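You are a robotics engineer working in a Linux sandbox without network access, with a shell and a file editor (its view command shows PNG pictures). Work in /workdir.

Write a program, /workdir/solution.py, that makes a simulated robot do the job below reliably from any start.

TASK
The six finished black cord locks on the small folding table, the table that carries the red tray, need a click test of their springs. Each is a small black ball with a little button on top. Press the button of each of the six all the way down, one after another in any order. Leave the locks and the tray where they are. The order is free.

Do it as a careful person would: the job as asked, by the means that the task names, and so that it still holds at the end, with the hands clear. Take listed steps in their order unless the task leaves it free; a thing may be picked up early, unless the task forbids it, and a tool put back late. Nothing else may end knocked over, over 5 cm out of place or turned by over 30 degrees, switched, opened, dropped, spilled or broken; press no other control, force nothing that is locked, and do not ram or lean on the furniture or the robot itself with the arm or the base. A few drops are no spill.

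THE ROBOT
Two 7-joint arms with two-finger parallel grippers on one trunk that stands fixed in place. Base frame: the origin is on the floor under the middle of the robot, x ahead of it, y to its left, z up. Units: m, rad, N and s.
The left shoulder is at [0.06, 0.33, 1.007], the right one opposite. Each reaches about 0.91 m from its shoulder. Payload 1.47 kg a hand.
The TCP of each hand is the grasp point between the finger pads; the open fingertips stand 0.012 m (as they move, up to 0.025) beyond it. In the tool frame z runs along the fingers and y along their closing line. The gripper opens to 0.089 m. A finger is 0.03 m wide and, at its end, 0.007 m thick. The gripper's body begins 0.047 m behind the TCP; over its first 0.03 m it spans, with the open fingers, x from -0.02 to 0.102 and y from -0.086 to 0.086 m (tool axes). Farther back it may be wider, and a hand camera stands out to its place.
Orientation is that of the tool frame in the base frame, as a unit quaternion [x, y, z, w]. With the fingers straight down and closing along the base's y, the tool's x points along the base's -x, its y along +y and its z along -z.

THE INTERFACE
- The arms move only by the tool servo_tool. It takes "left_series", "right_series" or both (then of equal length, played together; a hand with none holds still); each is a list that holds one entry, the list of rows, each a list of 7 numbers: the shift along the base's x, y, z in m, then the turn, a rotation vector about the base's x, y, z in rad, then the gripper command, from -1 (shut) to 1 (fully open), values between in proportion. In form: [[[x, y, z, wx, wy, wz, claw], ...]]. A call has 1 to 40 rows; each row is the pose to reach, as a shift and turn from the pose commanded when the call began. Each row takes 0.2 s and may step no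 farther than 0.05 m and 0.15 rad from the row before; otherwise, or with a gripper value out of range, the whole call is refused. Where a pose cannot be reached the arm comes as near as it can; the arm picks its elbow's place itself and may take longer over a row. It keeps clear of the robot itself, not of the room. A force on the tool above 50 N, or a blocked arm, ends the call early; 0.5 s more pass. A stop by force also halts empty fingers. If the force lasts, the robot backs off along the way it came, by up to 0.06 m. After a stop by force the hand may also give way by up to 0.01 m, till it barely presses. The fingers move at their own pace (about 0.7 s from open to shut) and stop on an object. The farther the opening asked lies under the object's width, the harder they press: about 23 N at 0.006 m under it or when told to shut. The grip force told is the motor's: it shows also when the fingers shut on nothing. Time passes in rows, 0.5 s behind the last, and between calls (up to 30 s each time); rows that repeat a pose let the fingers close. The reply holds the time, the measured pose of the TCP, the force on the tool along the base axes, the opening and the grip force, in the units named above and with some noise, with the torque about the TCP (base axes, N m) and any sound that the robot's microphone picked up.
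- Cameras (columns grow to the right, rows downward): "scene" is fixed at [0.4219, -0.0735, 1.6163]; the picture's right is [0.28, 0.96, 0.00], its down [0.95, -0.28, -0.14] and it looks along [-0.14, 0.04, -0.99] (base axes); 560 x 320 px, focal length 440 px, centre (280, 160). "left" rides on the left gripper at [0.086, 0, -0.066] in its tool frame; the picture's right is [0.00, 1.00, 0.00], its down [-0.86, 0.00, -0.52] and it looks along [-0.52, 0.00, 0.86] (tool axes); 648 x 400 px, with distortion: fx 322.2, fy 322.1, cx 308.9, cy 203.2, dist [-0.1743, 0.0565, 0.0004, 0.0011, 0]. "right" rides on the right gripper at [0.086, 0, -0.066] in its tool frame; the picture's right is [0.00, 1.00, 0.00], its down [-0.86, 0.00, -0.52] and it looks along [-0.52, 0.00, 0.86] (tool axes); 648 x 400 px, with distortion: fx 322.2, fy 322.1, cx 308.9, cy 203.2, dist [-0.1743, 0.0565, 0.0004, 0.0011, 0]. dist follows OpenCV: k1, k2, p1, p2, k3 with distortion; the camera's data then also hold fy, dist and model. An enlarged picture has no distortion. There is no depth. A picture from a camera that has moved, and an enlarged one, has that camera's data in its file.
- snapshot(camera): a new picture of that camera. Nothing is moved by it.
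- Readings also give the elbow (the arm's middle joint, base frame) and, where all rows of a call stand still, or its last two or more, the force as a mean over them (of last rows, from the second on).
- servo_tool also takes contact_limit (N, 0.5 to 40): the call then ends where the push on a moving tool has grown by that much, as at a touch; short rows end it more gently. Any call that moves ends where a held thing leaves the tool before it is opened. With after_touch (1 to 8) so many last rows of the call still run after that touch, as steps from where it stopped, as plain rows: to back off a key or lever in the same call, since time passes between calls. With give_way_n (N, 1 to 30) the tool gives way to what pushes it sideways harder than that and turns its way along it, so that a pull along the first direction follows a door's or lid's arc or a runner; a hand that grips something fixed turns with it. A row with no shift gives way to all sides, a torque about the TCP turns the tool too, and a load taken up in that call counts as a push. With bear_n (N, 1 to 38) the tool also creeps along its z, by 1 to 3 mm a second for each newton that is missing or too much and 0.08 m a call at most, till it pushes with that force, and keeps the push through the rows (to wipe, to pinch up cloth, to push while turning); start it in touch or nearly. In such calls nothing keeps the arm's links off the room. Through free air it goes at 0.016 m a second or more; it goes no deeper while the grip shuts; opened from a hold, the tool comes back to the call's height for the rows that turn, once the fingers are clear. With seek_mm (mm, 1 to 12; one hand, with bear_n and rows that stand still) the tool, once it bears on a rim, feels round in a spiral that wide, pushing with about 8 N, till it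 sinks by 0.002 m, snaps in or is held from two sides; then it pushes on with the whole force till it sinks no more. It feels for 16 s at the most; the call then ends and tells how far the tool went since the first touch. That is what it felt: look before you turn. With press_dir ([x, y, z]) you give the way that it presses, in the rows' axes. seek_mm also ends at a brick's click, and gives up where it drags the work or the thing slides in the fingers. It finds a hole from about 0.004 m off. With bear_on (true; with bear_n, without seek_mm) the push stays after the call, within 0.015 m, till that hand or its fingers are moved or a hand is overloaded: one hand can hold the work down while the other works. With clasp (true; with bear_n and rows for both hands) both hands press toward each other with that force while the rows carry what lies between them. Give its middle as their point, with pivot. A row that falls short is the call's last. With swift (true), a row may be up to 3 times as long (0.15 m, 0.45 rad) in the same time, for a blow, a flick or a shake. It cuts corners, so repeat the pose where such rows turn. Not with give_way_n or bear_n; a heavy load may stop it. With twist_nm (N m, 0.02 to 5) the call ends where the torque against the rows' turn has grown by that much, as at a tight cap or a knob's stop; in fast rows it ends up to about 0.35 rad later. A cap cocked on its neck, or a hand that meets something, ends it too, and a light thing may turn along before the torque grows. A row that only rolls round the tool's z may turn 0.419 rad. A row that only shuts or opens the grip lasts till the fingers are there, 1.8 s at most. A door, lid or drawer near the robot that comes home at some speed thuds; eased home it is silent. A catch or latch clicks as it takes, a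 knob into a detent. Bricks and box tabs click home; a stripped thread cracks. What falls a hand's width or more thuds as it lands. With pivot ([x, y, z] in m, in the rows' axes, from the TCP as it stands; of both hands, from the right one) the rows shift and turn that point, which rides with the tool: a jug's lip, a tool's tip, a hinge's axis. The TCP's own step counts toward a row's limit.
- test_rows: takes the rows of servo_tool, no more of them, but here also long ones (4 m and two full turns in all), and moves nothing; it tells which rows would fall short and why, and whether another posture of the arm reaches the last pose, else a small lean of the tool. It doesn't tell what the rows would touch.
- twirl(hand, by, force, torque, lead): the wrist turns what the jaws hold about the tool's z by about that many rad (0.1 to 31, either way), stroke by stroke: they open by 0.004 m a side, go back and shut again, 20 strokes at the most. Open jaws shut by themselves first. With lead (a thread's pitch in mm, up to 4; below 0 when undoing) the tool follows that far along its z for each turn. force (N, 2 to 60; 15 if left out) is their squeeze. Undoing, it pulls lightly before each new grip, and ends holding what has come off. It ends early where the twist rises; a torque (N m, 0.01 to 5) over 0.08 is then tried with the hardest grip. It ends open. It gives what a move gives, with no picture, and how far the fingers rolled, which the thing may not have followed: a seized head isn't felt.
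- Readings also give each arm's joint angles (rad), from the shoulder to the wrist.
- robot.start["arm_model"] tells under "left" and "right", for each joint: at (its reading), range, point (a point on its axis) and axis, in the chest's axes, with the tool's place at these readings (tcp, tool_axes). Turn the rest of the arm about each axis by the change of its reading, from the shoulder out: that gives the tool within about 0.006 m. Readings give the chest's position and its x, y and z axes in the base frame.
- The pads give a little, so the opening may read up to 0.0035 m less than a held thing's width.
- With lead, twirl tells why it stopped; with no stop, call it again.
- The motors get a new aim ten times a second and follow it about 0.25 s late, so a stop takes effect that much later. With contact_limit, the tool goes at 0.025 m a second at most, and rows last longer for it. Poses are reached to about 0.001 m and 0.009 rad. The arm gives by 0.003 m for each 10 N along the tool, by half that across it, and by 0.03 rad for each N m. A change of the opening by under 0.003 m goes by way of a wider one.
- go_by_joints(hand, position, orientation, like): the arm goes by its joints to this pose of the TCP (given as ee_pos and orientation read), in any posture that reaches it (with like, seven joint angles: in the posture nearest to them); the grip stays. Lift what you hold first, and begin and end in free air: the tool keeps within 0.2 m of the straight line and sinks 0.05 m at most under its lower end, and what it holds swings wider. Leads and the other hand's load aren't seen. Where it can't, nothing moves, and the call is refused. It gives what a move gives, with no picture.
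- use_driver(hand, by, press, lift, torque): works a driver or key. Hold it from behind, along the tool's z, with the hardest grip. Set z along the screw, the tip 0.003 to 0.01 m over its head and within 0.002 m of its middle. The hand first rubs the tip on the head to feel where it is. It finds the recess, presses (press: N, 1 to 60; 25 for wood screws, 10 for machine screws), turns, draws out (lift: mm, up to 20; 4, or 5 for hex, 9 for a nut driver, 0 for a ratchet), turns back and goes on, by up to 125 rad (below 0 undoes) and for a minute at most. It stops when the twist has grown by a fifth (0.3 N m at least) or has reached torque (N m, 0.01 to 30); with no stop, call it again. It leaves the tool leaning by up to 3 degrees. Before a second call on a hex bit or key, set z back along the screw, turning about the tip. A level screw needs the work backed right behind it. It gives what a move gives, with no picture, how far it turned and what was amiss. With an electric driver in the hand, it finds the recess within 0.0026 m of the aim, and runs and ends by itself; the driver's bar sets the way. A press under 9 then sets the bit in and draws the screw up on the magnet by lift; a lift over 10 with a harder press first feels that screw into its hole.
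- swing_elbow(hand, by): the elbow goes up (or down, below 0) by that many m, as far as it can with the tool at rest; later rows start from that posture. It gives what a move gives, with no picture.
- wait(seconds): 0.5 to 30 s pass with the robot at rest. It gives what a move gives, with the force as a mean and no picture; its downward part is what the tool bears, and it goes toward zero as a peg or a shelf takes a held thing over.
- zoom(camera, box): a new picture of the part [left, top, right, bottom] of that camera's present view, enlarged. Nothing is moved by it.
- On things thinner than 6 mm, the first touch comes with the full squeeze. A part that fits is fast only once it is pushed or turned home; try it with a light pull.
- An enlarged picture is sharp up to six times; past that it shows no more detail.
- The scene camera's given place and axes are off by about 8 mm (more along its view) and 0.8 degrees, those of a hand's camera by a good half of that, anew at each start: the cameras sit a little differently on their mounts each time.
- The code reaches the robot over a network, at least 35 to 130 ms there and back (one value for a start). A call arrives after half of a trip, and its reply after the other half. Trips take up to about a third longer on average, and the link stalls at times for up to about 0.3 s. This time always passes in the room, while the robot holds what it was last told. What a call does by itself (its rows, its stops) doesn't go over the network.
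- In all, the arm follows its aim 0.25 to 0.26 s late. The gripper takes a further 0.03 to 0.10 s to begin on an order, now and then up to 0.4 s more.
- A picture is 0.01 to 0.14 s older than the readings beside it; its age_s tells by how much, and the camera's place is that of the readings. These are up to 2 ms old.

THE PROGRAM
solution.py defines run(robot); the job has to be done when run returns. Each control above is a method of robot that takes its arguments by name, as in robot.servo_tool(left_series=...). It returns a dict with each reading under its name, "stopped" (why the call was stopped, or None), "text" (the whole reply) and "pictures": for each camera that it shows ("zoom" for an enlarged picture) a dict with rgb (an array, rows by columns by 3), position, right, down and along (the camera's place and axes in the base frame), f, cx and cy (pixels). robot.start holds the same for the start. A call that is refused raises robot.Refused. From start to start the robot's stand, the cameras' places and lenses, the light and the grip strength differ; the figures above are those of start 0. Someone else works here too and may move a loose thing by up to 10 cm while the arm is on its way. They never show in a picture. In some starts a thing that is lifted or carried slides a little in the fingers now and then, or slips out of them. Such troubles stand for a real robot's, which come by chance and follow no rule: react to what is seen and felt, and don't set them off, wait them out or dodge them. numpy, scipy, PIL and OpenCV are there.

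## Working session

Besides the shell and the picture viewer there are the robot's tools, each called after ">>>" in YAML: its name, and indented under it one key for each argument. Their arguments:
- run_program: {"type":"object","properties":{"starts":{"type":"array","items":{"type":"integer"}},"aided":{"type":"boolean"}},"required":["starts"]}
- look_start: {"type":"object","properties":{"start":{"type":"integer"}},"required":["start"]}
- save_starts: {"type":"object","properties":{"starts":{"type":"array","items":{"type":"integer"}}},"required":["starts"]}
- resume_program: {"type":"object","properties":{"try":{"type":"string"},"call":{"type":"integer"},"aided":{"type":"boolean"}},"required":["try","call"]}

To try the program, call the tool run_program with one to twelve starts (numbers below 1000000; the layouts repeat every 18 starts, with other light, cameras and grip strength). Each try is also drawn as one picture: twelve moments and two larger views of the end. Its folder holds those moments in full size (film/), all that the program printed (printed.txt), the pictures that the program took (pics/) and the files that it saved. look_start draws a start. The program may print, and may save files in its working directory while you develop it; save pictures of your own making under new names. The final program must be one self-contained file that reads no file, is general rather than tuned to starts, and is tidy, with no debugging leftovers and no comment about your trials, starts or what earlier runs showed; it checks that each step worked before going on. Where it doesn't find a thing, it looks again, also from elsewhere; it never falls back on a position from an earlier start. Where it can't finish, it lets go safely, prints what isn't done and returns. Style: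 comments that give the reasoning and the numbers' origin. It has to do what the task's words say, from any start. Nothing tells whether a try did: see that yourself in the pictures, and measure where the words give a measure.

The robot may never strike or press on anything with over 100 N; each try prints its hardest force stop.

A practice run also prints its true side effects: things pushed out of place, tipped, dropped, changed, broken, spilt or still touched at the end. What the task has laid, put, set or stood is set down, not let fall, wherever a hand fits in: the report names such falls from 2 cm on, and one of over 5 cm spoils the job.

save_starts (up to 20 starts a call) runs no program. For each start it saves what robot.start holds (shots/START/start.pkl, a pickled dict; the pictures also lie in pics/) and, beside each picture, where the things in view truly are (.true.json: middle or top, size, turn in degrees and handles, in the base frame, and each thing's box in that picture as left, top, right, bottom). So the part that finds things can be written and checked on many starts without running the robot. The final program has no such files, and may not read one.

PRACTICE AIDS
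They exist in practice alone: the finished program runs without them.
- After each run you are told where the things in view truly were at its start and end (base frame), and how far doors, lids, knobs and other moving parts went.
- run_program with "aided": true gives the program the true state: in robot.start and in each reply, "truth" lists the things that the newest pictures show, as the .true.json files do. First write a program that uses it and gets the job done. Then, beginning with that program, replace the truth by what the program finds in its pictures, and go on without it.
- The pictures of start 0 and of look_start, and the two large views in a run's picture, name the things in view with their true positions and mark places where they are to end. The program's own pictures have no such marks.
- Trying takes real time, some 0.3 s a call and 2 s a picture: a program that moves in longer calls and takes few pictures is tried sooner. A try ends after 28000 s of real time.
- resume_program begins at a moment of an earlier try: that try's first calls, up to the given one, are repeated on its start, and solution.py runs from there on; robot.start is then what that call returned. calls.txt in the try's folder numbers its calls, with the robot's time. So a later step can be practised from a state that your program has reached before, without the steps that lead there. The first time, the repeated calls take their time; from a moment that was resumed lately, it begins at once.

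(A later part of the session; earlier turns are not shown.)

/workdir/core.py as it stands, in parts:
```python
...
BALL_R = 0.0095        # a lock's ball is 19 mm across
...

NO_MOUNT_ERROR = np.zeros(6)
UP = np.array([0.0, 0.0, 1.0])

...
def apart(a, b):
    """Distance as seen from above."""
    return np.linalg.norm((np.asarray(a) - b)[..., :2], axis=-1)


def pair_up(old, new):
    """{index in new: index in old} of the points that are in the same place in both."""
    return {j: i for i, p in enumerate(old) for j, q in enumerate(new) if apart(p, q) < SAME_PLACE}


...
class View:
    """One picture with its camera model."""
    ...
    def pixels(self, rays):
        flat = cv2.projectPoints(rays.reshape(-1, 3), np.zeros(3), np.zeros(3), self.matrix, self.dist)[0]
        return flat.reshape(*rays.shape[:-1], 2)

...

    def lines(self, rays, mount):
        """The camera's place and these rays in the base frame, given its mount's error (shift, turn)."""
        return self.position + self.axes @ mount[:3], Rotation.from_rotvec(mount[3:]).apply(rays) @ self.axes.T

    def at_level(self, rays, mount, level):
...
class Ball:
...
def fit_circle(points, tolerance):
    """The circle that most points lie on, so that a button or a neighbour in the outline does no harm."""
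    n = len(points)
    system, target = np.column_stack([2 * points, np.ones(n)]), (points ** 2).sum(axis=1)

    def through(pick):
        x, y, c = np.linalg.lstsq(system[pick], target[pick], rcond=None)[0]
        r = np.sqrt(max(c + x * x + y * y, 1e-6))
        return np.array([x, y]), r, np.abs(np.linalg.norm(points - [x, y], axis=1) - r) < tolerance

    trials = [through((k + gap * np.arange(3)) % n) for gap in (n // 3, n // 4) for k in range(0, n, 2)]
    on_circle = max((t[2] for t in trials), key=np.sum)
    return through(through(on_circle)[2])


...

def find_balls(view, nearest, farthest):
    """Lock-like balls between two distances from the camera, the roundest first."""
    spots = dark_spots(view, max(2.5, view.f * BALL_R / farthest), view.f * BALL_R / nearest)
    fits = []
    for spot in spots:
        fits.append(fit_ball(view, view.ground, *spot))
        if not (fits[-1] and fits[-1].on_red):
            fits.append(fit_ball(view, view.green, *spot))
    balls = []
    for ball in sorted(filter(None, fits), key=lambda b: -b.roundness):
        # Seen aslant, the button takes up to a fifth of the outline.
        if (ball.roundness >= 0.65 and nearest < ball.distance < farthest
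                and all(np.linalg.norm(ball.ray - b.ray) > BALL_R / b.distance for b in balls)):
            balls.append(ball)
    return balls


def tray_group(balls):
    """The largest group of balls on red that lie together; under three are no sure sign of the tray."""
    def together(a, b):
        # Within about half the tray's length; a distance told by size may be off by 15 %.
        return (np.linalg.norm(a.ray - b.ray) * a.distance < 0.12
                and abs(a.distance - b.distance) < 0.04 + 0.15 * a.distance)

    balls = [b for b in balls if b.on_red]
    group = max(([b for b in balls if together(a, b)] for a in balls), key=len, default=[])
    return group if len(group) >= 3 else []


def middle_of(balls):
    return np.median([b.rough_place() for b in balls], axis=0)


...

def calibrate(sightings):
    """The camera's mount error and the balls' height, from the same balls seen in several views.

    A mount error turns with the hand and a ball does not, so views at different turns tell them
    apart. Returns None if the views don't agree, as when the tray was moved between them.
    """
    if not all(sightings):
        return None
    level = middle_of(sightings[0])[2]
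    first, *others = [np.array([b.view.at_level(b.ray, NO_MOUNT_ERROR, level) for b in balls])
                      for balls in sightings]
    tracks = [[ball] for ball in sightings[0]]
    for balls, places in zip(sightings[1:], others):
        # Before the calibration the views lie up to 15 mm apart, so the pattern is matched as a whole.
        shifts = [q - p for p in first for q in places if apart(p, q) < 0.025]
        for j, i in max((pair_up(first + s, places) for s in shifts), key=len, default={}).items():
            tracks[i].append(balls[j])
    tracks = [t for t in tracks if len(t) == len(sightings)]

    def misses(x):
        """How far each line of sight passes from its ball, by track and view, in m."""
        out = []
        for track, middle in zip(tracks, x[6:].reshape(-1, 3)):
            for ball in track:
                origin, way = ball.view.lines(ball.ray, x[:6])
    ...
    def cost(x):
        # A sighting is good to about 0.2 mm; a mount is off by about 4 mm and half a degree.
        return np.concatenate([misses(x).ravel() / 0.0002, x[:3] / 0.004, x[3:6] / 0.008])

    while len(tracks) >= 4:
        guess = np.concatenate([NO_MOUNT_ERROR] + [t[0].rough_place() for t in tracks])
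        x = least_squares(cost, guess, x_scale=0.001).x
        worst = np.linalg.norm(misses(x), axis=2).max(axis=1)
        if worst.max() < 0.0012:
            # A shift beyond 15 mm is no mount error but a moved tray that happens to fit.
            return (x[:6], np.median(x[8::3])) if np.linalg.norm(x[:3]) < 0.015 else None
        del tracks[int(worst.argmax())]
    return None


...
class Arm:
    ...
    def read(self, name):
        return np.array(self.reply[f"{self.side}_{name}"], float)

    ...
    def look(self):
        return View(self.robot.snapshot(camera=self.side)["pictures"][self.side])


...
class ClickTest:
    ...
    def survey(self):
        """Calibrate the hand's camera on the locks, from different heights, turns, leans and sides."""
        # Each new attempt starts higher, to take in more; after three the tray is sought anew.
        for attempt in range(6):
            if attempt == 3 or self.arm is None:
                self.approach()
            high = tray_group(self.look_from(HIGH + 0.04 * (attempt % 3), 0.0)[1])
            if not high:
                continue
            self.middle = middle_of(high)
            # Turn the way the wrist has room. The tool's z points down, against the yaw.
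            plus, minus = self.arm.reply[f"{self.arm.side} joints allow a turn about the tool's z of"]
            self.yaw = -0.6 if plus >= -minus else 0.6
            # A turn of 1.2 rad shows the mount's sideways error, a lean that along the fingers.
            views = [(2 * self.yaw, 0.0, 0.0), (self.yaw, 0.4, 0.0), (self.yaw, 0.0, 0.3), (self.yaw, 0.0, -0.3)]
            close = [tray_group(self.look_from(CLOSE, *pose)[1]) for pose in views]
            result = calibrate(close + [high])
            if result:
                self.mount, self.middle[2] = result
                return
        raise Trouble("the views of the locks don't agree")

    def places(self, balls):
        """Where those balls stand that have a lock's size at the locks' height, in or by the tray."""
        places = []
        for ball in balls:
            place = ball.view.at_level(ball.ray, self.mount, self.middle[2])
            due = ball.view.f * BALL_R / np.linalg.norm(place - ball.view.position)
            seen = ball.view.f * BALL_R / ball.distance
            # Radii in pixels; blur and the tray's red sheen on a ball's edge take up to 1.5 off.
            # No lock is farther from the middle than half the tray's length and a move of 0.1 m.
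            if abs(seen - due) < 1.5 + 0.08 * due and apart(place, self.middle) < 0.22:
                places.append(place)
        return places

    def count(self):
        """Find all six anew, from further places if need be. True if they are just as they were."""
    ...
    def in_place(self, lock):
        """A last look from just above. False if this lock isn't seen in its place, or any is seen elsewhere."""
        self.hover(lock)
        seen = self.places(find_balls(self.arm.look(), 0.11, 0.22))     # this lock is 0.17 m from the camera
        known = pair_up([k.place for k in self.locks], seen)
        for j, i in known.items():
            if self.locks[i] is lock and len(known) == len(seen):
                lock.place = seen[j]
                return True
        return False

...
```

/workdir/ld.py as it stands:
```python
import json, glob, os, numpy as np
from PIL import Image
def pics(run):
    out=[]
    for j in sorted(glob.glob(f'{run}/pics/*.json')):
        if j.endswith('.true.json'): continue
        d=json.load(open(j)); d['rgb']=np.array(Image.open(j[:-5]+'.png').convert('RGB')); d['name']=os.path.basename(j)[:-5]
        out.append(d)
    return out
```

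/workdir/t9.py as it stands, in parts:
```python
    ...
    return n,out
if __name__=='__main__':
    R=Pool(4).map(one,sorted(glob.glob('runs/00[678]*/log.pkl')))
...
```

View /workdir/my/f8006.png

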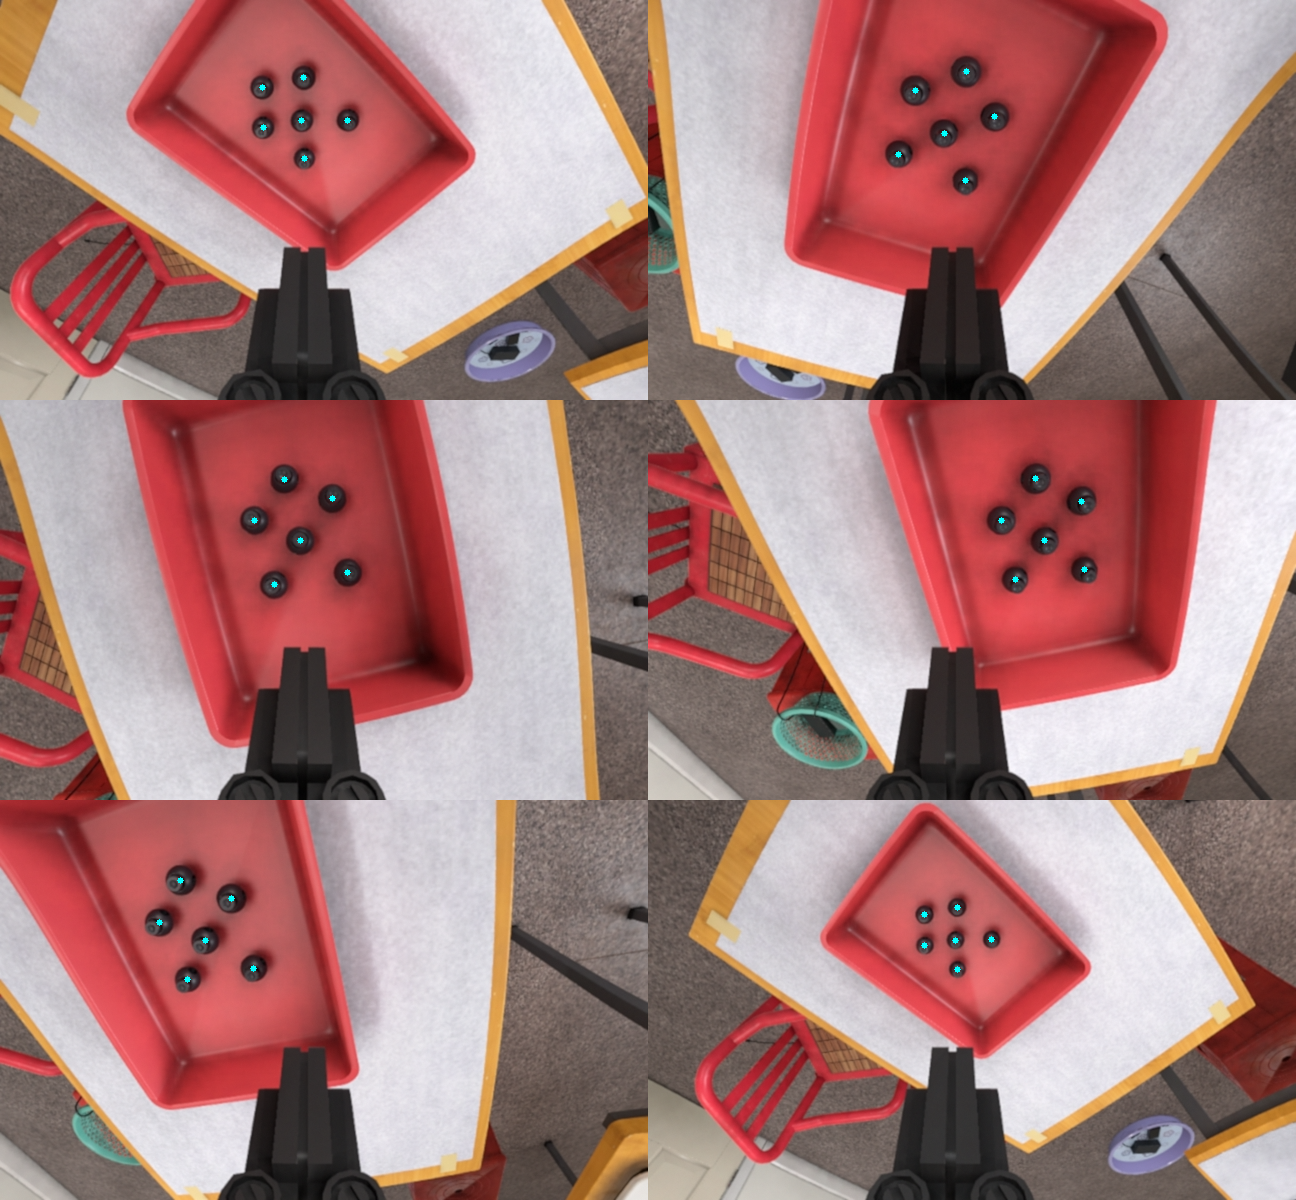

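```bash
cd /workdir && cat > t10.py <<'EOF'
import ld, glob, numpy as np, core as C, re, pickle, os
from multiprocessing import Pool
np.set_printoptions(precision=1, suppress=True, linewidth=200)
src=open('core.py').read()
src=src.replace("        if worst.max() < 0.0012:\n","        LOG.append((x[:6]*1000, np.median(x[8::3]), worst*1000))\n        if worst.max() < 0.0012:\n")
M={'LOG':[], '__name__':'core'}; exec(src,M)
def one(a):
    run,k=a
    P=[p for p in ld.pics(run) if not p['name'].startswith('000') and p['name'][4:] in('left','right')][k:k+5]
    S=[M['tray_group'](M['find_balls'](M['View'](p),0.15,0.55)) for p in P]
    M['LOG'].clear(); r=M['calibrate'](S[1:]+S[:1])
    x,z,w=M['LOG'][0]
    return f"{run[5:]:16s} {k:2d} ok={r is not None} mount={x} |s|={np.linalg.norm(x[:3]):.1f} z={z:.4f} worst={w.max():.2f}"
if __name__=='__main__':
    A=[(r,0) for r in sorted(glob.glob('runs/009_*')+glob.glob('runs/014_*'))]+[('runs/014_start8006',k) for k in (5,10,15,20)]
    for s in Pool(2).map(one,A): print(s)
EOF
python t10.py
```

```text
009_start101      0 ok=True mount=[ 0.5  2.1 12.4 -1.9 -3.5  3.6] |s|=12.6 z=0.6736 worst=0.16
009_start1010     0 ok=True mount=[ 5.3  3.  -4.2 -6.1 -4.6  7.1] |s|=7.4 z=0.6726 worst=0.18
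009_start202      0 ok=True mount=[ -2.2   1.3  -3.3   3.6  -0.5 -11.5] |s|=4.2 z=0.6727 worst=0.15
009_start303      0 ok=True mount=[-1.5  1.6 -1.5 -5.5 -0.4 -3. ] |s|=2.6 z=0.6724 worst=0.18
009_start404      0 ok=True mount=[-6.3 -0.3 -7.3  5.4  1.7  3.6] |s|=9.7 z=0.6727 worst=0.32
009_start505      0 ok=True mount=[-0.7 -4.7  6.7 -0.8 -7.1  6.3] |s|=8.2 z=0.6732 worst=0.22
009_start606      0 ok=True mount=[-0.7 -2.2  3.2  1.7 -5.3 -4.5] |s|=3.9 z=0.6731 worst=0.26
009_start707      0 ok=True mount=[-3.6  0.1  8.3 -2.3  2.9  1.2] |s|=9.1 z=0.6730 worst=0.17
009_start808      0 ok=True mount=[ 2.4  1.3 -7.6 -8.4 -2.8  5.9] |s|=8.1 z=0.6720 worst=0.20
009_start909      0 ok=True mount=[-1.9 -1.8 -0.8 -2.7 -3.8 -7. ] |s|=2.7 z=0.6717 worst=0.20
014_start10008    0 ok=True mount=[ 5.  -2.2 -5.4 -8.9  4.7 -4.7] |s|=7.7 z=0.6724 worst=0.29
014_start11009    0 ok=True mount=[-3.7  3.3 -8.7 -4.5  3.3  1.1] |s|=10.0 z=0.6728 worst=0.26
014_start12010    0 ok=True mount=[ 4.4 -1.  -3.2  0.4  2.8  2.1] |s|=5.5 z=0.6728 worst=0.27
014_start13011    0 ok=True mount=[-0.6 -1.1 -1.  -7.7 -4.6  3.1] |s|=1.6 z=0.6726 worst=0.20
014_start2000     0 ok=True mount=[ 1.4  0.   0.2 -1.6 -0.  -8.3] |s|=1.4 z=0.6729 worst=0.27
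014_start3001     0 ok=True mount=[ 1.2 -0.9  2.7 -1.  -3.2 -0.8] |s|=3.1 z=0.6727 worst=0.24
014_start4002     0 ok=True mount=[  1.9  -3.   -0.9   1.2   2.6 -10.5] |s|=3.7 z=0.6724 worst=0.21
014_start5003     0 ok=True mount=[ -6.3  -0.5   8.9 -10.   -7.4  -7.5] |s|=10.9 z=0.6726 worst=0.23
014_start6004     0 ok=True mount=[-2.8 -0.4 -2.5  5.1 -2.8  2.7] |s|=3.8 z=0.6726 worst=0.19
014_start7005     0 ok=True mount=[ 1.4 -2.6 10.4 -0.9 -4.3 -1.3] |s|=10.8 z=0.6731 worst=0.24
014_start8006     0 ok=False mount=[ 2.   0.6 17.4 -7.5 -4.  -2.9] |s|=17.5 z=0.6731 worst=0.30
014_start9007     0 ok=True mount=[ 6.6  0.8 -6.5  4.4 -5.8 11.8] |s|=9.3 z=0.6726 worst=0.22
014_start8006     5 ok=False mount=[ 1.2  1.3 17.2 -4.4 -0.4 -2.7] |s|=17.3 z=0.6732 worst=0.16
014_start8006    10 ok=False mount=[ 1.2  1.3 18.2 -2.5 -1.2 -3. ] |s|=18.2 z=0.6727 worst=0.15
014_start8006    15 ok=False mount=[ 1.2  1.6 17.4 -2.7 -1.1 -3.5] |s|=17.5 z=0.6731 worst=0.17
014_start8006    20 ok=False mount=[ 2.   1.7 18.  -0.5 -2.3 -2.6] |s|=18.1 z=0.6726 worst=0.16
```

```bash
cd /workdir && python - <<'EOF'
s = open('core.py').read()
def rep(old, new):
    global s
    assert s.count(old) == 1, old
    s = s.replace(old, new)
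rep('''NO_MOUNT_ERROR = np.zeros(6)
''', '''# A hand camera's mount error: shift (m) and turn (rad) in its own axes. By the robot's description
# it is about 4 mm, more along the view, and half a degree.
MOUNT_SPREAD = np.array([0.004, 0.004, 0.008, 0.008, 0.008, 0.008])
NO_MOUNT_ERROR = np.zeros(6)
''')
rep('''        # Before the calibration the views lie up to 15 mm apart, so the pattern is matched as a whole.
        shifts = [q - p for p in first for q in places if apart(p, q) < 0.025]
        for j, i in max((pair_up(first + s, places) for s in shifts), key=len, default={}).items():
''', '''        # Before the calibration the views lie centimetres apart, so the pattern is matched as a whole.
        shifts = sorted((q - p for p in first for q in places), key=np.linalg.norm)
        for j, i in max((pair_up(first + s, places) for s in shifts), key=len).items():
''')
rep('''        # A sighting is good to about 0.2 mm; a mount is off by about 4 mm and half a degree.
        return np.concatenate([misses(x).ravel() / 0.0002, x[:3] / 0.004, x[3:6] / 0.008])
''', '''        # A sighting is good to a third of a pixel, or 0.2 mm.
        return np.concatenate([misses(x).ravel() / 0.0002, x[:6] / MOUNT_SPREAD])
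''')
rep('''        if worst.max() < 0.0012:
            # A shift beyond 15 mm is no mount error but a moved tray that happens to fit.
            return (x[:6], np.median(x[8::3])) if np.linalg.norm(x[:3]) < 0.015 else None
''', '''        if worst.max() < 0.0012:         # six times a sighting's error
            return x[:6], np.median(x[8::3])
''')
rep('''            if result:
                self.mount, self.middle[2] = result
                return
''', '''            if result:
                before, (self.mount, self.middle[2]) = self.mount, result
                # A tray moved between views can pass for a large mount error, so that must be found twice.
                if np.linalg.norm((self.mount - before) / MOUNT_SPREAD) < 3:
                    return
''')
rep('''            due = ball.view.f * BALL_R / np.linalg.norm(place - ball.view.position)
''', '''            due = ball.view.f * BALL_R / np.linalg.norm(place - ball.view.origin(self.mount))
''')
rep('''    def lines(self, rays, mount):
        """The camera's place and these rays in the base frame, given its mount's error (shift, turn)."""
        return self.position + self.axes @ mount[:3], Rotation.from_rotvec(mount[3:]).apply(rays) @ self.axes.T
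''', '''    def origin(self, mount):
        """The camera's true place, given its mount's error."""
        return self.position + self.axes @ mount[:3]

    def lines(self, rays, mount):
        """That place and these rays in the base frame."""
        return self.origin(mount), Rotation.from_rotvec(mount[3:]).apply(rays) @ self.axes.T
''')
rep("find_balls(self.arm.look(), 0.11, 0.22))", "find_balls(self.arm.look(), 0.11, 0.25))")
rep("trials = [through(", "circles = [through(")
rep("max((t[2] for t in trials), key=np.sum)", "max((c[2] for c in circles), key=np.sum)")
open('core.py','w').write(s)
EOF
cat > t11.py <<'EOF'
# Offline: replay logged pictures with the stated camera pose falsified by large extra mount errors.
import ld, glob, numpy as np, core as C, types
from scipy.spatial.transform import Rotation as R
from multiprocessing import Pool
np.set_printoptions(precision=1, suppress=True, linewidth=200)
REL=np.array([[0.4533,0.002],[0.426,-0.029],[0.459,-0.030],[0.419,0.004],[0.488,0.004],[0.453,0.040]])
def one(run):
    P=[p for p in ld.pics(run) if not p['name'].startswith('000') and p['name'][4:] in('left','right')][:13]
    if '8006' in run: P=P[:5]
    V=[C.View(p) for p in P]
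    B=[C.find_balls(v,*((0.11,0.25) if 6<=i<12 else (0.15,0.55))) for i,v in enumerate(V)]
    base=[(v.position.copy(),v.axes.copy()) for v in V]
    rng=np.random.default_rng(1); ref=None; out=[]
    for t in range(7):
        e=np.zeros(6) if t==0 else rng.choice([-1,1],6)*C.MOUNT_SPREAD*np.array([2.5,2.5,3,2,2,2])
        for v,(p,a) in zip(V,base): v.position=p+a@e[:3]; v.axes=a@R.from_rotvec(e[3:]).as_matrix()
        S=[C.tray_group(b) for b in B[:5]]
        r=C.calibrate(S[1:]+S[:1])
        if r is None: out.append('FAIL'); continue
        job=types.SimpleNamespace(mount=r[0],middle=np.append(C.middle_of(S[0])[:2],r[1]))
        pl=[np.array(C.ClickTest.places(job,b)) for b in B]
        if t==0:
            ref=pl; n0=np.linalg.norm(r[0]/C.MOUNT_SPREAD)
            extra=sum(len(p)-len(C.pair_up(pl[0],p)) for p in pl); counts=''.join(str(len(p)) for p in pl)
            miss=sum(len([x for x in b if x.on_red]) for b in B)-sum(len(p) for p in pl)
        else:
            if any(len(a)!=len(b) for a,b in zip(pl,ref)): out.append('count'); continue
            out.append('%.1f/%+.1f'%(max(C.apart(a,b).max() for a,b in zip(pl,ref) if len(a))*1000,(r[1]-0.6725)*1000))
    return f"{run[5:]:15s} norm {n0:.1f} {counts} extra {extra} dropped {miss} | "+' '.join(out)
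if __name__=='__main__':
    for s in Pool(2).map(one,sorted(glob.glob('runs/009_*')+glob.glob('runs/014_*'))): print(s)
EOF
time python t11.py
```

```text
009_start101    norm 1.8 6666665456666 extra 0 dropped 0 | 0.3/+1.0 0.1/+1.2 0.4/+1.2 0.3/+1.1 0.4/+1.0 0.3/+1.1
009_start1010   norm 2.1 6666665543666 extra 0 dropped 0 | 0.1/+0.0 0.0/+0.1 0.2/+0.2 0.2/+0.1 0.2/-0.0 0.2/+0.1
009_start202    norm 1.7 6666666545666 extra 0 dropped 0 | 0.1/+0.2 0.1/+0.3 0.3/+0.3 0.2/+0.2 0.3/+0.2 0.2/+0.2
009_start303    norm 1.0 6666665545666 extra 0 dropped 0 | 0.2/-0.2 0.1/-0.0 0.4/-0.0 0.3/-0.1 0.4/-0.2 0.3/-0.1
009_start404    norm 2.0 6666666535666 extra 0 dropped 0 | 0.1/+0.2 0.0/+0.3 0.2/+0.3 0.2/+0.2 0.3/+0.3 0.2/+0.2
009_start505    norm 1.9 6666666545666 extra 0 dropped 0 | 0.3/+0.6 0.1/+0.7 0.4/+0.7 0.4/+0.6 0.4/+0.6 0.3/+0.7
009_start606    norm 1.1 6666666665566 extra 0 dropped 0 | 0.2/+0.5 0.1/+0.6 0.2/+0.6 0.2/+0.5 0.2/+0.6 0.1/+0.6
009_start707    norm 1.5 6666665456666 extra 0 dropped 0 | 0.2/+0.4 0.1/+0.5 0.3/+0.6 0.3/+0.5 0.3/+0.4 0.2/+0.5
009_start808    norm 1.8 6666666665566 extra 0 dropped 0 | 0.2/-0.5 0.1/-0.4 0.2/-0.5 0.2/-0.6 0.2/-0.4 0.1/-0.5
009_start909    norm 1.2 6666666664466 extra 0 dropped 0 | 0.3/-0.9 0.1/-0.8 0.2/-0.8 0.3/-1.0 0.2/-0.8 0.2/-0.8
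014_start10008  norm 2.1 6666666665566 extra 0 dropped 0 | 0.2/-0.2 0.1/-0.1 0.2/-0.1 0.2/-0.2 0.2/-0.1 0.1/-0.1
014_start11009  norm 1.8 6666666545666 extra 0 dropped 0 | 0.1/+0.2 0.0/+0.3 0.2/+0.4 0.2/+0.3 0.2/+0.2 0.1/+0.3
014_start12010  norm 1.3 6666666666556 extra 0 dropped 0 | 0.3/+0.2 0.1/+0.3 0.2/+0.3 0.3/+0.2 0.2/+0.3 0.2/+0.3
014_start13011  norm 1.2 6666666665566 extra 0 dropped 0 | 0.2/+0.0 0.1/+0.1 0.2/+0.1 0.2/-0.1 0.2/+0.1 0.1/+0.1
014_start2000   norm 1.1 6666665525666 extra 0 dropped 0 | 0.1/+0.4 0.0/+0.5 0.2/+0.5 0.2/+0.4 0.2/+0.4 0.2/+0.4
014_start3001   norm 0.7 6666666665566 extra 0 dropped 0 | 0.2/+0.1 0.1/+0.3 0.1/+0.2 0.2/+0.1 0.1/+0.2 0.1/+0.2
014_start4002   norm 1.6 6666666665566 extra 0 dropped 0 | 0.2/-0.1 0.1/+0.0 0.2/-0.1 0.2/-0.2 0.2/-0.0 0.1/-0.0
014_start5003   norm 2.6 6666664666656 extra 0 dropped 0 | 0.2/+0.0 0.1/+0.2 0.2/+0.1 0.2/-0.1 0.2/+0.1 0.1/+0.1
014_start6004   norm 1.1 6666666665466 extra 0 dropped 0 | 0.2/+0.0 0.1/+0.2 0.2/+0.1 0.2/-0.0 0.2/+0.1 0.1/+0.1
014_start7005   norm 1.6 6666665666656 extra 0 dropped 0 | 0.4/+0.5 0.1/+0.6 0.3/+0.5 0.4/+0.4 0.3/+0.6 0.3/+0.6
014_start8006   norm 2.5 66666 extra 0 dropped 0 | 0.2/+0.4 0.1/+0.7 0.2/+0.8 0.2/+0.6 0.2/+0.4 0.2/+0.6
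014_start9007   norm 2.5 6666665543666 extra 0 dropped 0 | 0.1/+0.1 0.0/+0.2 0.2/+0.3 0.2/+0.1 0.2/+0.1 0.2/+0.2
real	0m52.990s
user	1m37.907s
sys	0m0.945s
```

>>> save_starts:
  starts: [20001,20002,20003,20004,20005,20006,20007,20008,20009,20010,20011,20012,20013,20014,20015,20016,20017,20018,20019,20020]

```text
shots/20001: start.pkl, pics/000_scene.true.json, pics/000_right.true.json, pics/000_left.true.json
shots/20002: start.pkl, pics/000_scene.true.json, pics/000_right.true.json, pics/000_left.true.json
shots/20003: start.pkl, pics/000_scene.true.json, pics/000_right.true.json, pics/000_left.true.json
shots/20004: start.pkl, pics/000_scene.true.json, pics/000_right.true.json, pics/000_left.true.json
shots/20005: start.pkl, pics/000_scene.true.json, pics/000_right.true.json, pics/000_left.true.json
shots/20006: start.pkl, pics/000_scene.true.json, pics/000_right.true.json, pics/000_left.true.json
shots/20007: start.pkl, pics/000_scene.true.json, pics/000_right.true.json, pics/000_left.true.json
shots/20008: start.pkl, pics/000_scene.true.json, pics/000_right.true.json, pics/000_left.true.json
shots/20009: start.pkl, pics/000_scene.true.json, pics/000_right.true.json, pics/000_left.true.json
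shots/20010: start.pkl, pics/000_scene.true.json, pics/000_right.true.json, pics/000_left.true.json
shots/20011: start.pkl, pics/000_scene.true.json, pics/000_right.true.json, pics/000_left.true.json
shots/20012: start.pkl, pics/000_scene.true.json, pics/000_right.true.json, pics/000_left.true.json
shots/20013: start.pkl, pics/000_scene.true.json, pics/000_right.true.json, pics/000_left.true.json
shots/20014: start.pkl, pics/000_scene.true.json, pics/000_right.true.json, pics/000_left.true.json
shots/20015: start.pkl, pics/000_scene.true.json, pics/000_right.true.json, pics/000_left.true.json
shots/20016: start.pkl, pics/000_scene.true.json, pics/000_right.true.json, pics/000_left.true.json
shots/20017: start.pkl, pics/000_scene.true.json, pics/000_right.true.json, pics/000_left.true.json
shots/20018: start.pkl, pics/000_scene.true.json, pics/000_right.true.json, pics/000_left.true.json
shots/20019: start.pkl, pics/000_scene.true.json, pics/000_right.true.json, pics/000_left.true.json
shots/20020: start.pkl, pics/000_scene.true.json, pics/000_right.true.json, pics/000_left.true.json
```

>>> save_starts:
  starts: [31021,31022,31023,31024,31025,31026,31027,31028,31029,31030,31031,31032,31033,31034,31035,31036,31037,31038,31039,31040]

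```text
shots/31021: start.pkl, pics/000_scene.true.json, pics/000_right.true.json, pics/000_left.true.json
shots/31022: start.pkl, pics/000_scene.true.json, pics/000_right.true.json, pics/000_left.true.json
shots/31023: start.pkl, pics/000_scene.true.json, pics/000_right.true.json, pics/000_left.true.json
shots/31024: start.pkl, pics/000_scene.true.json, pics/000_right.true.json, pics/000_left.true.json
shots/31025: start.pkl, pics/000_scene.true.json, pics/000_right.true.json, pics/000_left.true.json
shots/31026: start.pkl, pics/000_scene.true.json, pics/000_right.true.json, pics/000_left.true.json
shots/31027: start.pkl, pics/000_scene.true.json, pics/000_right.true.json, pics/000_left.true.json
shots/31028: start.pkl, pics/000_scene.true.json, pics/000_right.true.json, pics/000_left.true.json
shots/31029: start.pkl, pics/000_scene.true.json, pics/000_right.true.json, pics/000_left.true.json
shots/31030: start.pkl, pics/000_scene.true.json, pics/000_right.true.json, pics/000_left.true.json
shots/31031: start.pkl, pics/000_scene.true.json, pics/000_right.true.json, pics/000_left.true.json
shots/31032: start.pkl, pics/000_scene.true.json, pics/000_right.true.json, pics/000_left.true.json
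shots/31033: start.pkl, pics/000_scene.true.json, pics/000_right.true.json, pics/000_left.true.json
shots/31034: start.pkl, pics/000_scene.true.json, pics/000_right.true.json, pics/000_left.true.json
shots/31035: start.pkl, pics/000_scene.true.json, pics/000_right.true.json, pics/000_left.true.json
shots/31036: start.pkl, pics/000_scene.true.json, pics/000_right.true.json, pics/000_left.true.json
shots/31037: start.pkl, pics/000_scene.true.json, pics/000_right.true.json, pics/000_left.true.json
shots/31038: start.pkl, pics/000_scene.true.json, pics/000_right.true.json, pics/000_left.true.json
shots/31039: start.pkl, pics/000_scene.true.json, pics/000_right.true.json, pics/000_left.true.json
shots/31040: start.pkl, pics/000_scene.true.json, pics/000_right.true.json, pics/000_left.true.json
```

>>> save_starts:
  starts: [452041,452042,452043,452044,452045,452046,452047,452048,452049,452050,452051,452052,452053,452054,452055,452056,452057,452058,452059,452060]

```text
shots/452041: start.pkl, pics/000_scene.true.json, pics/000_right.true.json, pics/000_left.true.json
shots/452042: start.pkl, pics/000_scene.true.json, pics/000_right.true.json, pics/000_left.true.json
shots/452043: start.pkl, pics/000_scene.true.json, pics/000_right.true.json, pics/000_left.true.json
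shots/452044: start.pkl, pics/000_scene.true.json, pics/000_right.true.json, pics/000_left.true.json
shots/452045: start.pkl, pics/000_scene.true.json, pics/000_right.true.json, pics/000_left.true.json
shots/452046: start.pkl, pics/000_scene.true.json, pics/000_right.true.json, pics/000_left.true.json
shots/452047: start.pkl, pics/000_scene.true.json, pics/000_right.true.json, pics/000_left.true.json
shots/452048: start.pkl, pics/000_scene.true.json, pics/000_right.true.json, pics/000_left.true.json
shots/452049: start.pkl, pics/000_scene.true.json, pics/000_right.true.json, pics/000_left.true.json
shots/452050: start.pkl, pics/000_scene.true.json, pics/000_right.true.json, pics/000_left.true.json
shots/452051: start.pkl, pics/000_scene.true.json, pics/000_right.true.json, pics/000_left.true.json
shots/452052: start.pkl, pics/000_scene.true.json, pics/000_right.true.json, pics/000_left.true.json
shots/452053: start.pkl, pics/000_scene.true.json, pics/000_right.true.json, pics/000_left.true.json
shots/452054: start.pkl, pics/000_scene.true.json, pics/000_right.true.json, pics/000_left.true.json
shots/452055: start.pkl, pics/000_scene.true.json, pics/000_right.true.json, pics/000_left.true.json
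shots/452056: start.pkl, pics/000_scene.true.json, pics/000_right.true.json, pics/000_left.true.json
shots/452057: start.pkl, pics/000_scene.true.json, pics/000_right.true.json, pics/000_left.true.json
shots/452058: start.pkl, pics/000_scene.true.json, pics/000_right.true.json, pics/000_left.true.json
shots/452059: start.pkl, pics/000_scene.true.json, pics/000_right.true.json, pics/000_left.true.json
shots/452060: start.pkl, pics/000_scene.true.json, pics/000_right.true.json, pics/000_left.true.json
```

>>> save_starts:
  starts: [873061,873062,873063,873064,873065,873066,873067,873068,873069,873070,873071,873072,873073,873074,873075,873076,873077,873078,873079,873080]

```text
shots/873061: start.pkl, pics/000_scene.true.json, pics/000_right.true.json, pics/000_left.true.json
shots/873062: start.pkl, pics/000_scene.true.json, pics/000_right.true.json, pics/000_left.true.json
shots/873063: start.pkl, pics/000_scene.true.json, pics/000_right.true.json, pics/000_left.true.json
shots/873064: start.pkl, pics/000_scene.true.json, pics/000_right.true.json, pics/000_left.true.json
shots/873065: start.pkl, pics/000_scene.true.json, pics/000_right.true.json, pics/000_left.true.json
shots/873066: start.pkl, pics/000_scene.true.json, pics/000_right.true.json, pics/000_left.true.json
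shots/873067: start.pkl, pics/000_scene.true.json, pics/000_right.true.json, pics/000_left.true.json
shots/873068: start.pkl, pics/000_scene.true.json, pics/000_right.true.json, pics/000_left.true.json
shots/873069: start.pkl, pics/000_scene.true.json, pics/000_right.true.json, pics/000_left.true.json
shots/873070: start.pkl, pics/000_scene.true.json, pics/000_right.true.json, pics/000_left.true.json
shots/873071: start.pkl, pics/000_scene.true.json, pics/000_right.true.json, pics/000_left.true.json
shots/873072: start.pkl, pics/000_scene.true.json, pics/000_right.true.json, pics/000_left.true.json
shots/873073: start.pkl, pics/000_scene.true.json, pics/000_right.true.json, pics/000_left.true.json
shots/873074: start.pkl, pics/000_scene.true.json, pics/000_right.true.json, pics/000_left.true.json
shots/873075: start.pkl, pics/000_scene.true.json, pics/000_right.true.json, pics/000_left.true.json
shots/873076: start.pkl, pics/000_scene.true.json, pics/000_right.true.json, pics/000_left.true.json
shots/873077: start.pkl, pics/000_scene.true.json, pics/000_right.true.json, pics/000_left.true.json
shots/873078: start.pkl, pics/000_scene.true.json, pics/000_right.true.json, pics/000_left.true.json
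shots/873079: start.pkl, pics/000_scene.true.json, pics/000_right.true.json, pics/000_left.true.json
shots/873080: start.pkl, pics/000_scene.true.json, pics/000_right.true.json, pics/000_left.true.json
```

```bash
cd /workdir && cat > t12.py <<'EOF'
import glob, pickle, json, numpy as np, core as C
from multiprocessing import Pool
def one(d):
    s=pickle.load(open(d+'/start.pkl','rb')); out=[]
    for cam in ('scene','left','right'):
        p=s['pictures'][cam]; v=C.View(p)
        T=json.load(open(f'{d}/pics/000_{cam}.true.json')); T=T if isinstance(T,list) else next(x for x in T.values() if isinstance(x,list))
        L=[np.array(t['centre']) for t in T if t['name']=='cord lock' and abs(t['centre'][1])<0.2]
        g=C.tray_group(C.find_balls(v,*((0.45,1.7) if cam=='scene' else (0.15,0.7))))
        m=None
        if g:
            rgb=np.asarray(p['rgb'],float); px=[]
            for b in g:
                u,w=v.pixels(b.ray); r=v.f*C.BALL_R/b.distance
                for a in np.linspace(0,6.28,16):
                    y,x=int(round(w+1.45*r*np.sin(a))),int(round(u+1.45*r*np.cos(a)))
                    if 0<=y<rgb.shape[0] and 0<=x<rgb.shape[1]: px.append(rgb[y,x])
            px=np.array(px); R,G,B=px.T
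            m=(np.percentile((R-np.maximum(G,B)-5)/R,30),np.percentile((G-B)/R,70),np.median(R),
               (C.middle_of(g)-np.median(L,axis=0)) if L else np.zeros(3))
        out.append((d[6:],cam,len(L),len(g),m))
    return out,(s['left_ee_pos'],s['right_ee_pos'])
if __name__=='__main__':
    RR=Pool(2).map(one,sorted(glob.glob('shots/*'))); R=[x for r,_ in RR for x in r]
    pickle.dump(RR,open('my/t12.pkl','wb'))
    for cams in (('scene',),('left','right')):
        X=[r for r in R if r[1] in cams]; M=[r for r in X if r[4]]
        print(cams,len(X),'found',len(M))
        print(' lowest redness (limit .15)',sorted((round(float(r[4][0]),2),r[0],r[1]) for r in M)[:5])
        print(' highest g-b (limit .2)',sorted(((round(float(r[4][1]),2),r[0],r[1]) for r in M),reverse=True)[:5])
        print(' red range',sorted((int(r[4][2]),r[0],r[1]) for r in M)[:3],max(int(r[4][2]) for r in M))
        E=np.array([r[4][3] for r in M]); print(' error min/max',E.min(0).round(3),E.max(0).round(3))
        print(' fewer than listed',[(r[0],r[1],r[2],r[3]) for r in X if r[3]<r[2] and (r[2]==6 or cams==('scene',))])
        print(' none listed but found',[(r[0],r[1]) for r in X if r[3] and not r[2]])
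    P=np.array([p for _,p in RR]); print('left',P[:,0].min(0),P[:,0].max(0),'right',P[:,1].min(0),P[:,1].max(0))
EOF
time python t12.py
```

```text
('scene',) 98 found 98
 lowest redness (limit .15) [(0.32, '452051', 'scene'), (0.35, '11', 'scene'), (0.37, '8', 'scene'), (0.37, '873066', 'scene'), (0.38, '31038', 'scene')]
 highest g-b (limit .2) [(0.04, '452045', 'scene'), (0.03, '873065', 'scene'), (0.03, '452048', 'scene'), (0.03, '4', 'scene'), (0.03, '31021', 'scene')]
 red range [(112, '452057', 'scene'), (120, '31029', 'scene'), (122, '873062', 'scene')] 221
 error min/max [-0.04  -0.032 -0.115] [ 0.027  0.031 -0.016]
 fewer than listed []
 none listed but found []
('left', 'right') 196 found 114
 lowest redness (limit .15) [(0.06, '452057', 'right'), (0.14, '2', 'right'), (0.3, '0', 'right'), (0.31, '3', 'right'), (0.34, '9', 'right')]
 highest g-b (limit .2) [(0.03, '873079', 'left'), (0.03, '452048', 'left'), (0.02, '873065', 'left'), (0.02, '5', 'left'), (0.02, '31034', 'left')]
 red range [(34, '31036', 'left'), (48, '20005', 'left'), (50, '873074', 'left')] 194
 error min/max [-0.009 -0.026 -0.038] [0.022 0.021 0.001]
 fewer than listed [('0', 'left', 6, 0), ('1', 'right', 6, 0), ('10', 'left', 6, 0), ('10', 'right', 6, 0), ('11', 'left', 6, 0), ('12', 'left', 6, 3), ('12', 'right', 6, 4), ('13', 'left', 6, 0), ('13', 'right', 6, 0), ('14', 'left', 6, 0), ('14', 'right', 6, 0), ('15', 'left', 6, 4), ('15', 'right', 6, 0), ('16', 'left', 6, 0), ('17', 'left', 6, 0), ('2', 'right', 6, 3), ('20001', 'left', 6, 5), ('20002', 'right', 6, 0), ('20004', 'left', 6, 0), ('20005', 'left', 6, 3), ('20005', 'right', 6, 0), ('20006', 'left', 6, 0), ('20007', 'left', 6, 0), ('20008', 'right', 6, 0), ('20009', 'right', 6, 0), ('20010', 'right', 6, 0), ('20012', 'left', 6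, 0), ('20013', 'left', 6, 0), ('20014', 'left', 6, 0), ('20014', 'right', 6, 0), ('20015', 'left', 6, 0), ('20015', 'right', 6, 0), ('20016', 'right', 6, 4), ('20017', 'left', 6, 5), ('20017', 'right', 6, 4), ('20019', 'left', 6, 4), ('3', 'left', 6, 0), ('3', 'right', 6, 4), ('31021', 'right', 6, 0), ('31022', 'right', 6, 3), ('31023', 'left', 6, 0), ('31025', 'right', 6, 0), ('31026', 'left', 6, 5), ('31026', 'right', 6, 0), ('31027', 'left', 6, 0), ('31027', 'right', 6, 0), ('31028', 'left', 6, 4), ('31028', 'right', 6, 4), ('31029', 'right', 6, 0), ('31030', 'left', 6, 5), ('31031', 'left', 6, 0), ('31032', 'left', 6, 0), ('31032', 'right', 6, 4), ('31033', 'left', 6, 5), ('31033', 'right', 6, 0), ('31035', 'left', 6, 0), ('31036', 'left', 6, 5), ('31036', 'right', 6, 0), ('31037', 'left', 6, 0), ('31039', 'left', 6, 4), ('31039', 'right', 6, 0), ('31040', 'left', 6, 4), ('4', 'left', 6, 0), ('4', 'right', 6, 0), ('452041', 'right', 6, 0), ('452042', 'left', 6, 5), ('452042', 'right', 6, 0), ('452043', 'left', 6, 0), ('452044', 'right', 6, 0), ('452045', 'left', 6, 0), ('452047', 'left', 6, 0), ('452047', 'right', 6, 0), ('452048', 'right', 6, 0), ('452049', 'left', 6, 0), ('452050', 'right', 6, 0), ('452051', 'left', 6, 0), ('452052', 'left', 6, 0), ('452053', 'left', 6, 4), ('452053', 'right', 6, 0), ('452054', 'left', 6, 0), ('452054', 'right', 6, 0), ('452055', 'left', 6, 0), ('452056', 'left', 6, 4), ('452056', 'right', 6, 0), ('452057', 'left', 6, 0), ('452057', 'right', 6, 3), ('452058', 'left', 6, 0), ('452059', 'left', 6, 0), ('452059', 'right', 6, 4), ('452060', 'left', 6, 4), ('6', 'left', 6, 5), ('7', 'right', 6, 0), ('873061', 'right', 6, 0), ('873062', 'right', 6, 0), ('873063', 'left', 6, 5), ('873064', 'right', 6, 0), ('873065', 'left', 6, 4), ('873066',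 'right', 6, 0), ('873067', 'left', 6, 0), ('873068', 'left', 6, 0), ('873068', 'right', 6, 5), ('873069', 'left', 6, 3), ('873070', 'left', 6, 0), ('873070', 'right', 6, 4), ('873071', 'right', 6, 5), ('873072', 'left', 6, 0), ('873072', 'right', 6, 4), ('873073', 'left', 6, 0), ('873073', 'right', 6, 0), ('873074', 'left', 6, 3), ('873074', 'right', 6, 3), ('873075', 'left', 6, 4), ('873076', 'left', 6, 0), ('873076', 'right', 6, 0), ('873077', 'left', 6, 0), ('873078', 'left', 6, 0), ('873079', 'right', 6, 5), ('873080', 'left', 6, 0), ('873080', 'right', 6, 4), ('9', 'left', 6, 0)]
 none listed but found []
left [0.3405 0.0767 0.8665] [0.6439 0.3845 0.975 ] right [ 0.3138 -0.3862  0.8651] [ 0.6459 -0.0856  0.975 ]
real	1m22.439s
user	2m33.291s
sys	0m0.738s
```

```bash
cd /workdir && cat > t13.py <<'EOF'
import pickle, json, numpy as np, cv2, core as C
from PIL import Image
RR=pickle.load(open('my/t12.pkl','rb')); R=[x for r,_ in RR for x in r if x[1]!='scene']
rows=[]
for d,cam,nl,ng,m in R:
    s=pickle.load(open(f'shots/{d}/start.pkl','rb')); p=s['pictures'][cam]; v=C.View(p)
    T=json.load(open(f'shots/{d}/pics/000_scene.true.json')); T=T if isinstance(T,list) else next(x for x in T.values() if isinstance(x,list))
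    c=np.array([t['centre'] for t in T if t['name']=='red tray'][0]); c[2]=0.672
    w=c-v.position; ray=v.axes.T@w; u,r=v.pixels(ray); tilt=np.degrees(np.arccos(-w[2]/np.linalg.norm(w)))
    inside=ray[2]>0 and abs(ray[0]/ray[2])<1.1 and 50<u<600 and 50<r<350
    rows.append((d,cam,ng,inside,tilt,u,r,m and m[2],p['rgb']))
for lo,hi in ((0,20),(20,30),(30,40),(40,50),(50,90)):
    X=[x for x in rows if x[3] and lo<=x[4]<hi]; print(lo,hi,len(X),np.bincount([x[2] for x in X],minlength=7))
print('outside picture',sum(not x[3] for x in rows))
bad=sorted([x for x in rows if x[3] and x[2]<6],key=lambda x:x[4])[:6]+sorted([x for x in rows if x[7]],key=lambda x:x[7])[:3]
tiles=[]
for x in bad:
    im=cv2.resize(np.asarray(x[8]),(432,267),interpolation=cv2.INTER_AREA); cv2.putText(im,f'{x[0]} {x[1]} n={x[2]} {x[4]:.0f}deg',(4,260),0,0.55,(0,255,0),2); tiles.append(im)
Image.fromarray(np.vstack([np.hstack(tiles[i:i+3]) for i in (0,3,6)])).save('my/hands.png')
EOF
python t13.py
```

```text
0 20 0 [0 0 0 0 0 0 0]
20 30 8 [0 0 0 0 0 0 8]
30 40 48 [ 0  0  0  0  0  2 46]
40 50 18 [ 0  0  0  0  2  1 15]
50 90 0 [0 0 0 0 0 0 0]
outside picture 122Traceback (most recent call last):
  File "/workdir/t13.py", line 19, in <module>
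    Image.fromarray(np.vstack([np.hstack(tiles[i:i+3]) for i in (0,3,6)])).save('my/hands.png')
                    ~~~~~~~~~^^^^^^^^^^^^^^^^^^^^^^^^^^^^^^^^^^^^^^^^^^^^
    return _nx.concatenate(arrs, 0, dtype=dtype, casting=casting)
           ~~~~~~~~~~~~~~~^^^^^^^^^^^^^^^^^^^^^^^^^^^^^^^^^^^^^^^
ValueError: all the input array dimensions except for the concatenation axis must match exactly, but along dimension 1, the array at index 0 has size 1296 and the array at index 2 has size 864
```

View /workdir/my/hands.png

```text
The path /workdir/my/hands.png does not exist. Please provide a valid path.
```

```bash
cd /workdir && sed -i 's/key=lambda x:x\[7\])\[:3\]/key=lambda x:x[7])[:4]/' t13.py && python t13.py >/dev/null && echo done
```

```text
done
```

View /workdir/my/hands.png

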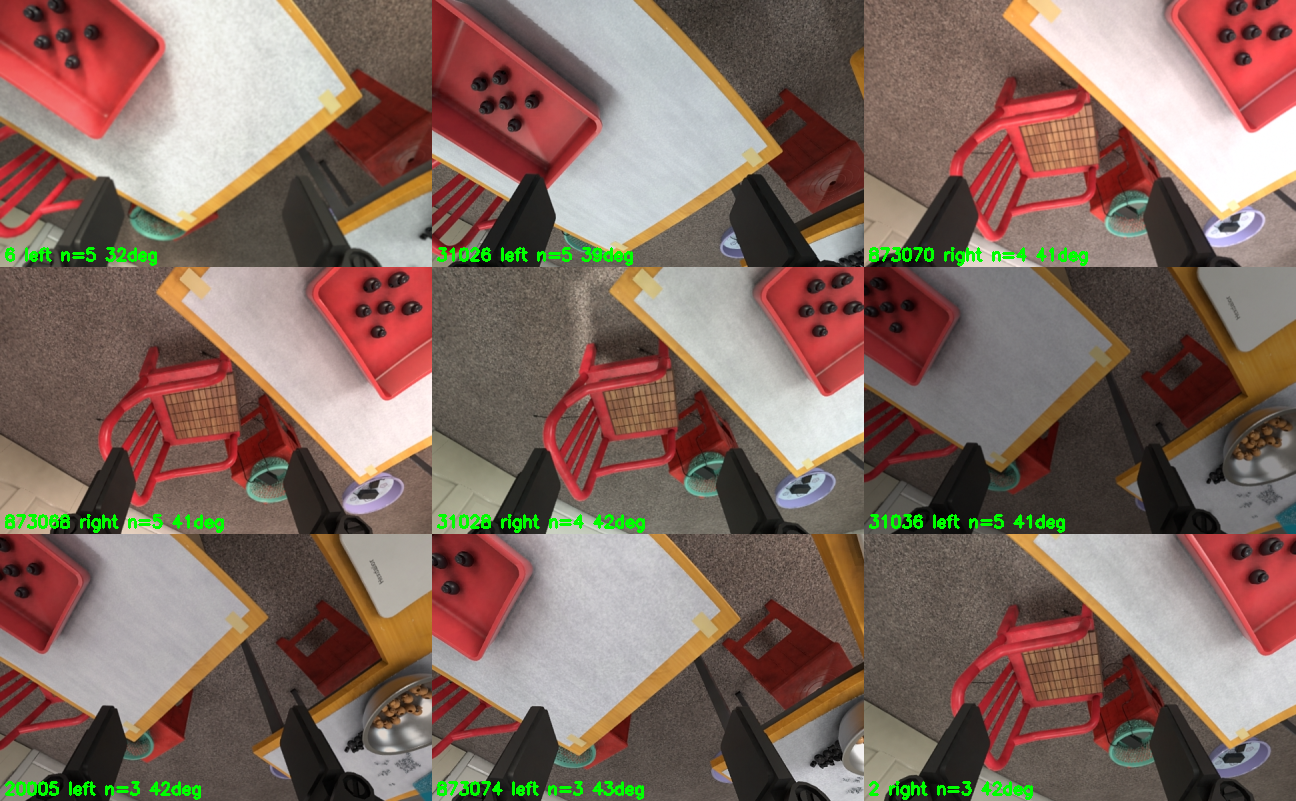

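```bash
cd /workdir && cp core.py solution.py && cat > t14.py <<'EOF'
import glob, pickle, json, numpy as np, cv2
rows=[]
for d in sorted(glob.glob('shots/*')):
    if int(d[6:])<100: continue
    s=pickle.load(open(d+'/start.pkl','rb'))
    T=json.load(open(f'{d}/pics/000_scene.true.json')); T=T if isinstance(T,list) else next(x for x in T.values() if isinstance(x,list))
    y=[t['centre'] for t in T if t['name']=='red tray'][0][1]
    for cam in (['left'] if y>0.03 else ['right'] if y<-0.03 else ['left','right']):
        rgb=np.asarray(s['pictures'][cam]['rgb'],np.float32); g=rgb.mean(2)
        paper=g>np.percentile(g,88); c=rgb[paper].mean(0)
        gr=np.hypot(cv2.Sobel(g,-1,1,0),cv2.Sobel(g,-1,0,1)); g2=cv2.GaussianBlur(g,(0,0),1.5); gr2=np.hypot(cv2.Sobel(g2,-1,1,0),cv2.Sobel(g2,-1,0,1))
        e=gr2>np.percentile(gr2,99); sharp=gr[e].mean()/gr2[e].mean()
        f=(slice(350,398),slice(120,160)); noise=np.median(np.abs(g-cv2.medianBlur(g,3))[f])
        rows.append((d[6:],cam,round(y,2),int(c.mean()),round(float(c[0]/c[2]),2),round(float(sharp),2),round(float(noise),2)))
for name,k in (('bright',3),('cast',4),('sharp',5),('noise',6)):
    S=sorted(rows,key=lambda r:r[k]); print(name,'low',[(r[0],r[1],r[2],r[k]) for r in S[:4]]); print(name,'high',[(r[0],r[1],r[2],r[k]) for r in S[-3:]])
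EOF
python t14.py
```

```text
bright low [('31036', 'left', 0.08, 130), ('31031', 'left', 0.01, 161), ('20005', 'left', 0.08, 178), ('873070', 'left', 0.01, 183)]
bright high [('31039', 'left', 0.08, 253), ('20009', 'left', 0.01, 255), ('31030', 'left', 0.01, 255)]
cast low [('20014', 'right', 0.01, 0.87), ('31040', 'left', 0.01, 0.88), ('31030', 'right', 0.01, 0.89), ('452054', 'right', 0.01, 0.89)]
cast high [('20001', 'right', -0.07, 1.11), ('31035', 'right', -0.07, 1.11), ('873079', 'left', 0.08, 1.21)]
sharp low [('31021', 'left', 0.08, 1.31), ('20006', 'left', 0.01, 1.35), ('31034', 'left', 0.01, 1.35), ('873066', 'left', 0.08, 1.35)]
sharp high [('873072', 'right', -0.07, 1.71), ('31029', 'right', 0.01, 1.72), ('452048', 'right', 0.01, 1.72)]
noise low [('20001', 'right', -0.07, 0.33), ('20002', 'left', 0.08, 0.33), ('20003', 'left', 0.01, 0.33), ('20003', 'right', 0.01, 0.33)]
noise high [('873079', 'left', 0.08, 0.33), ('873080', 'left', 0.01, 0.33), ('873080', 'right', 0.01, 0.33)]
```

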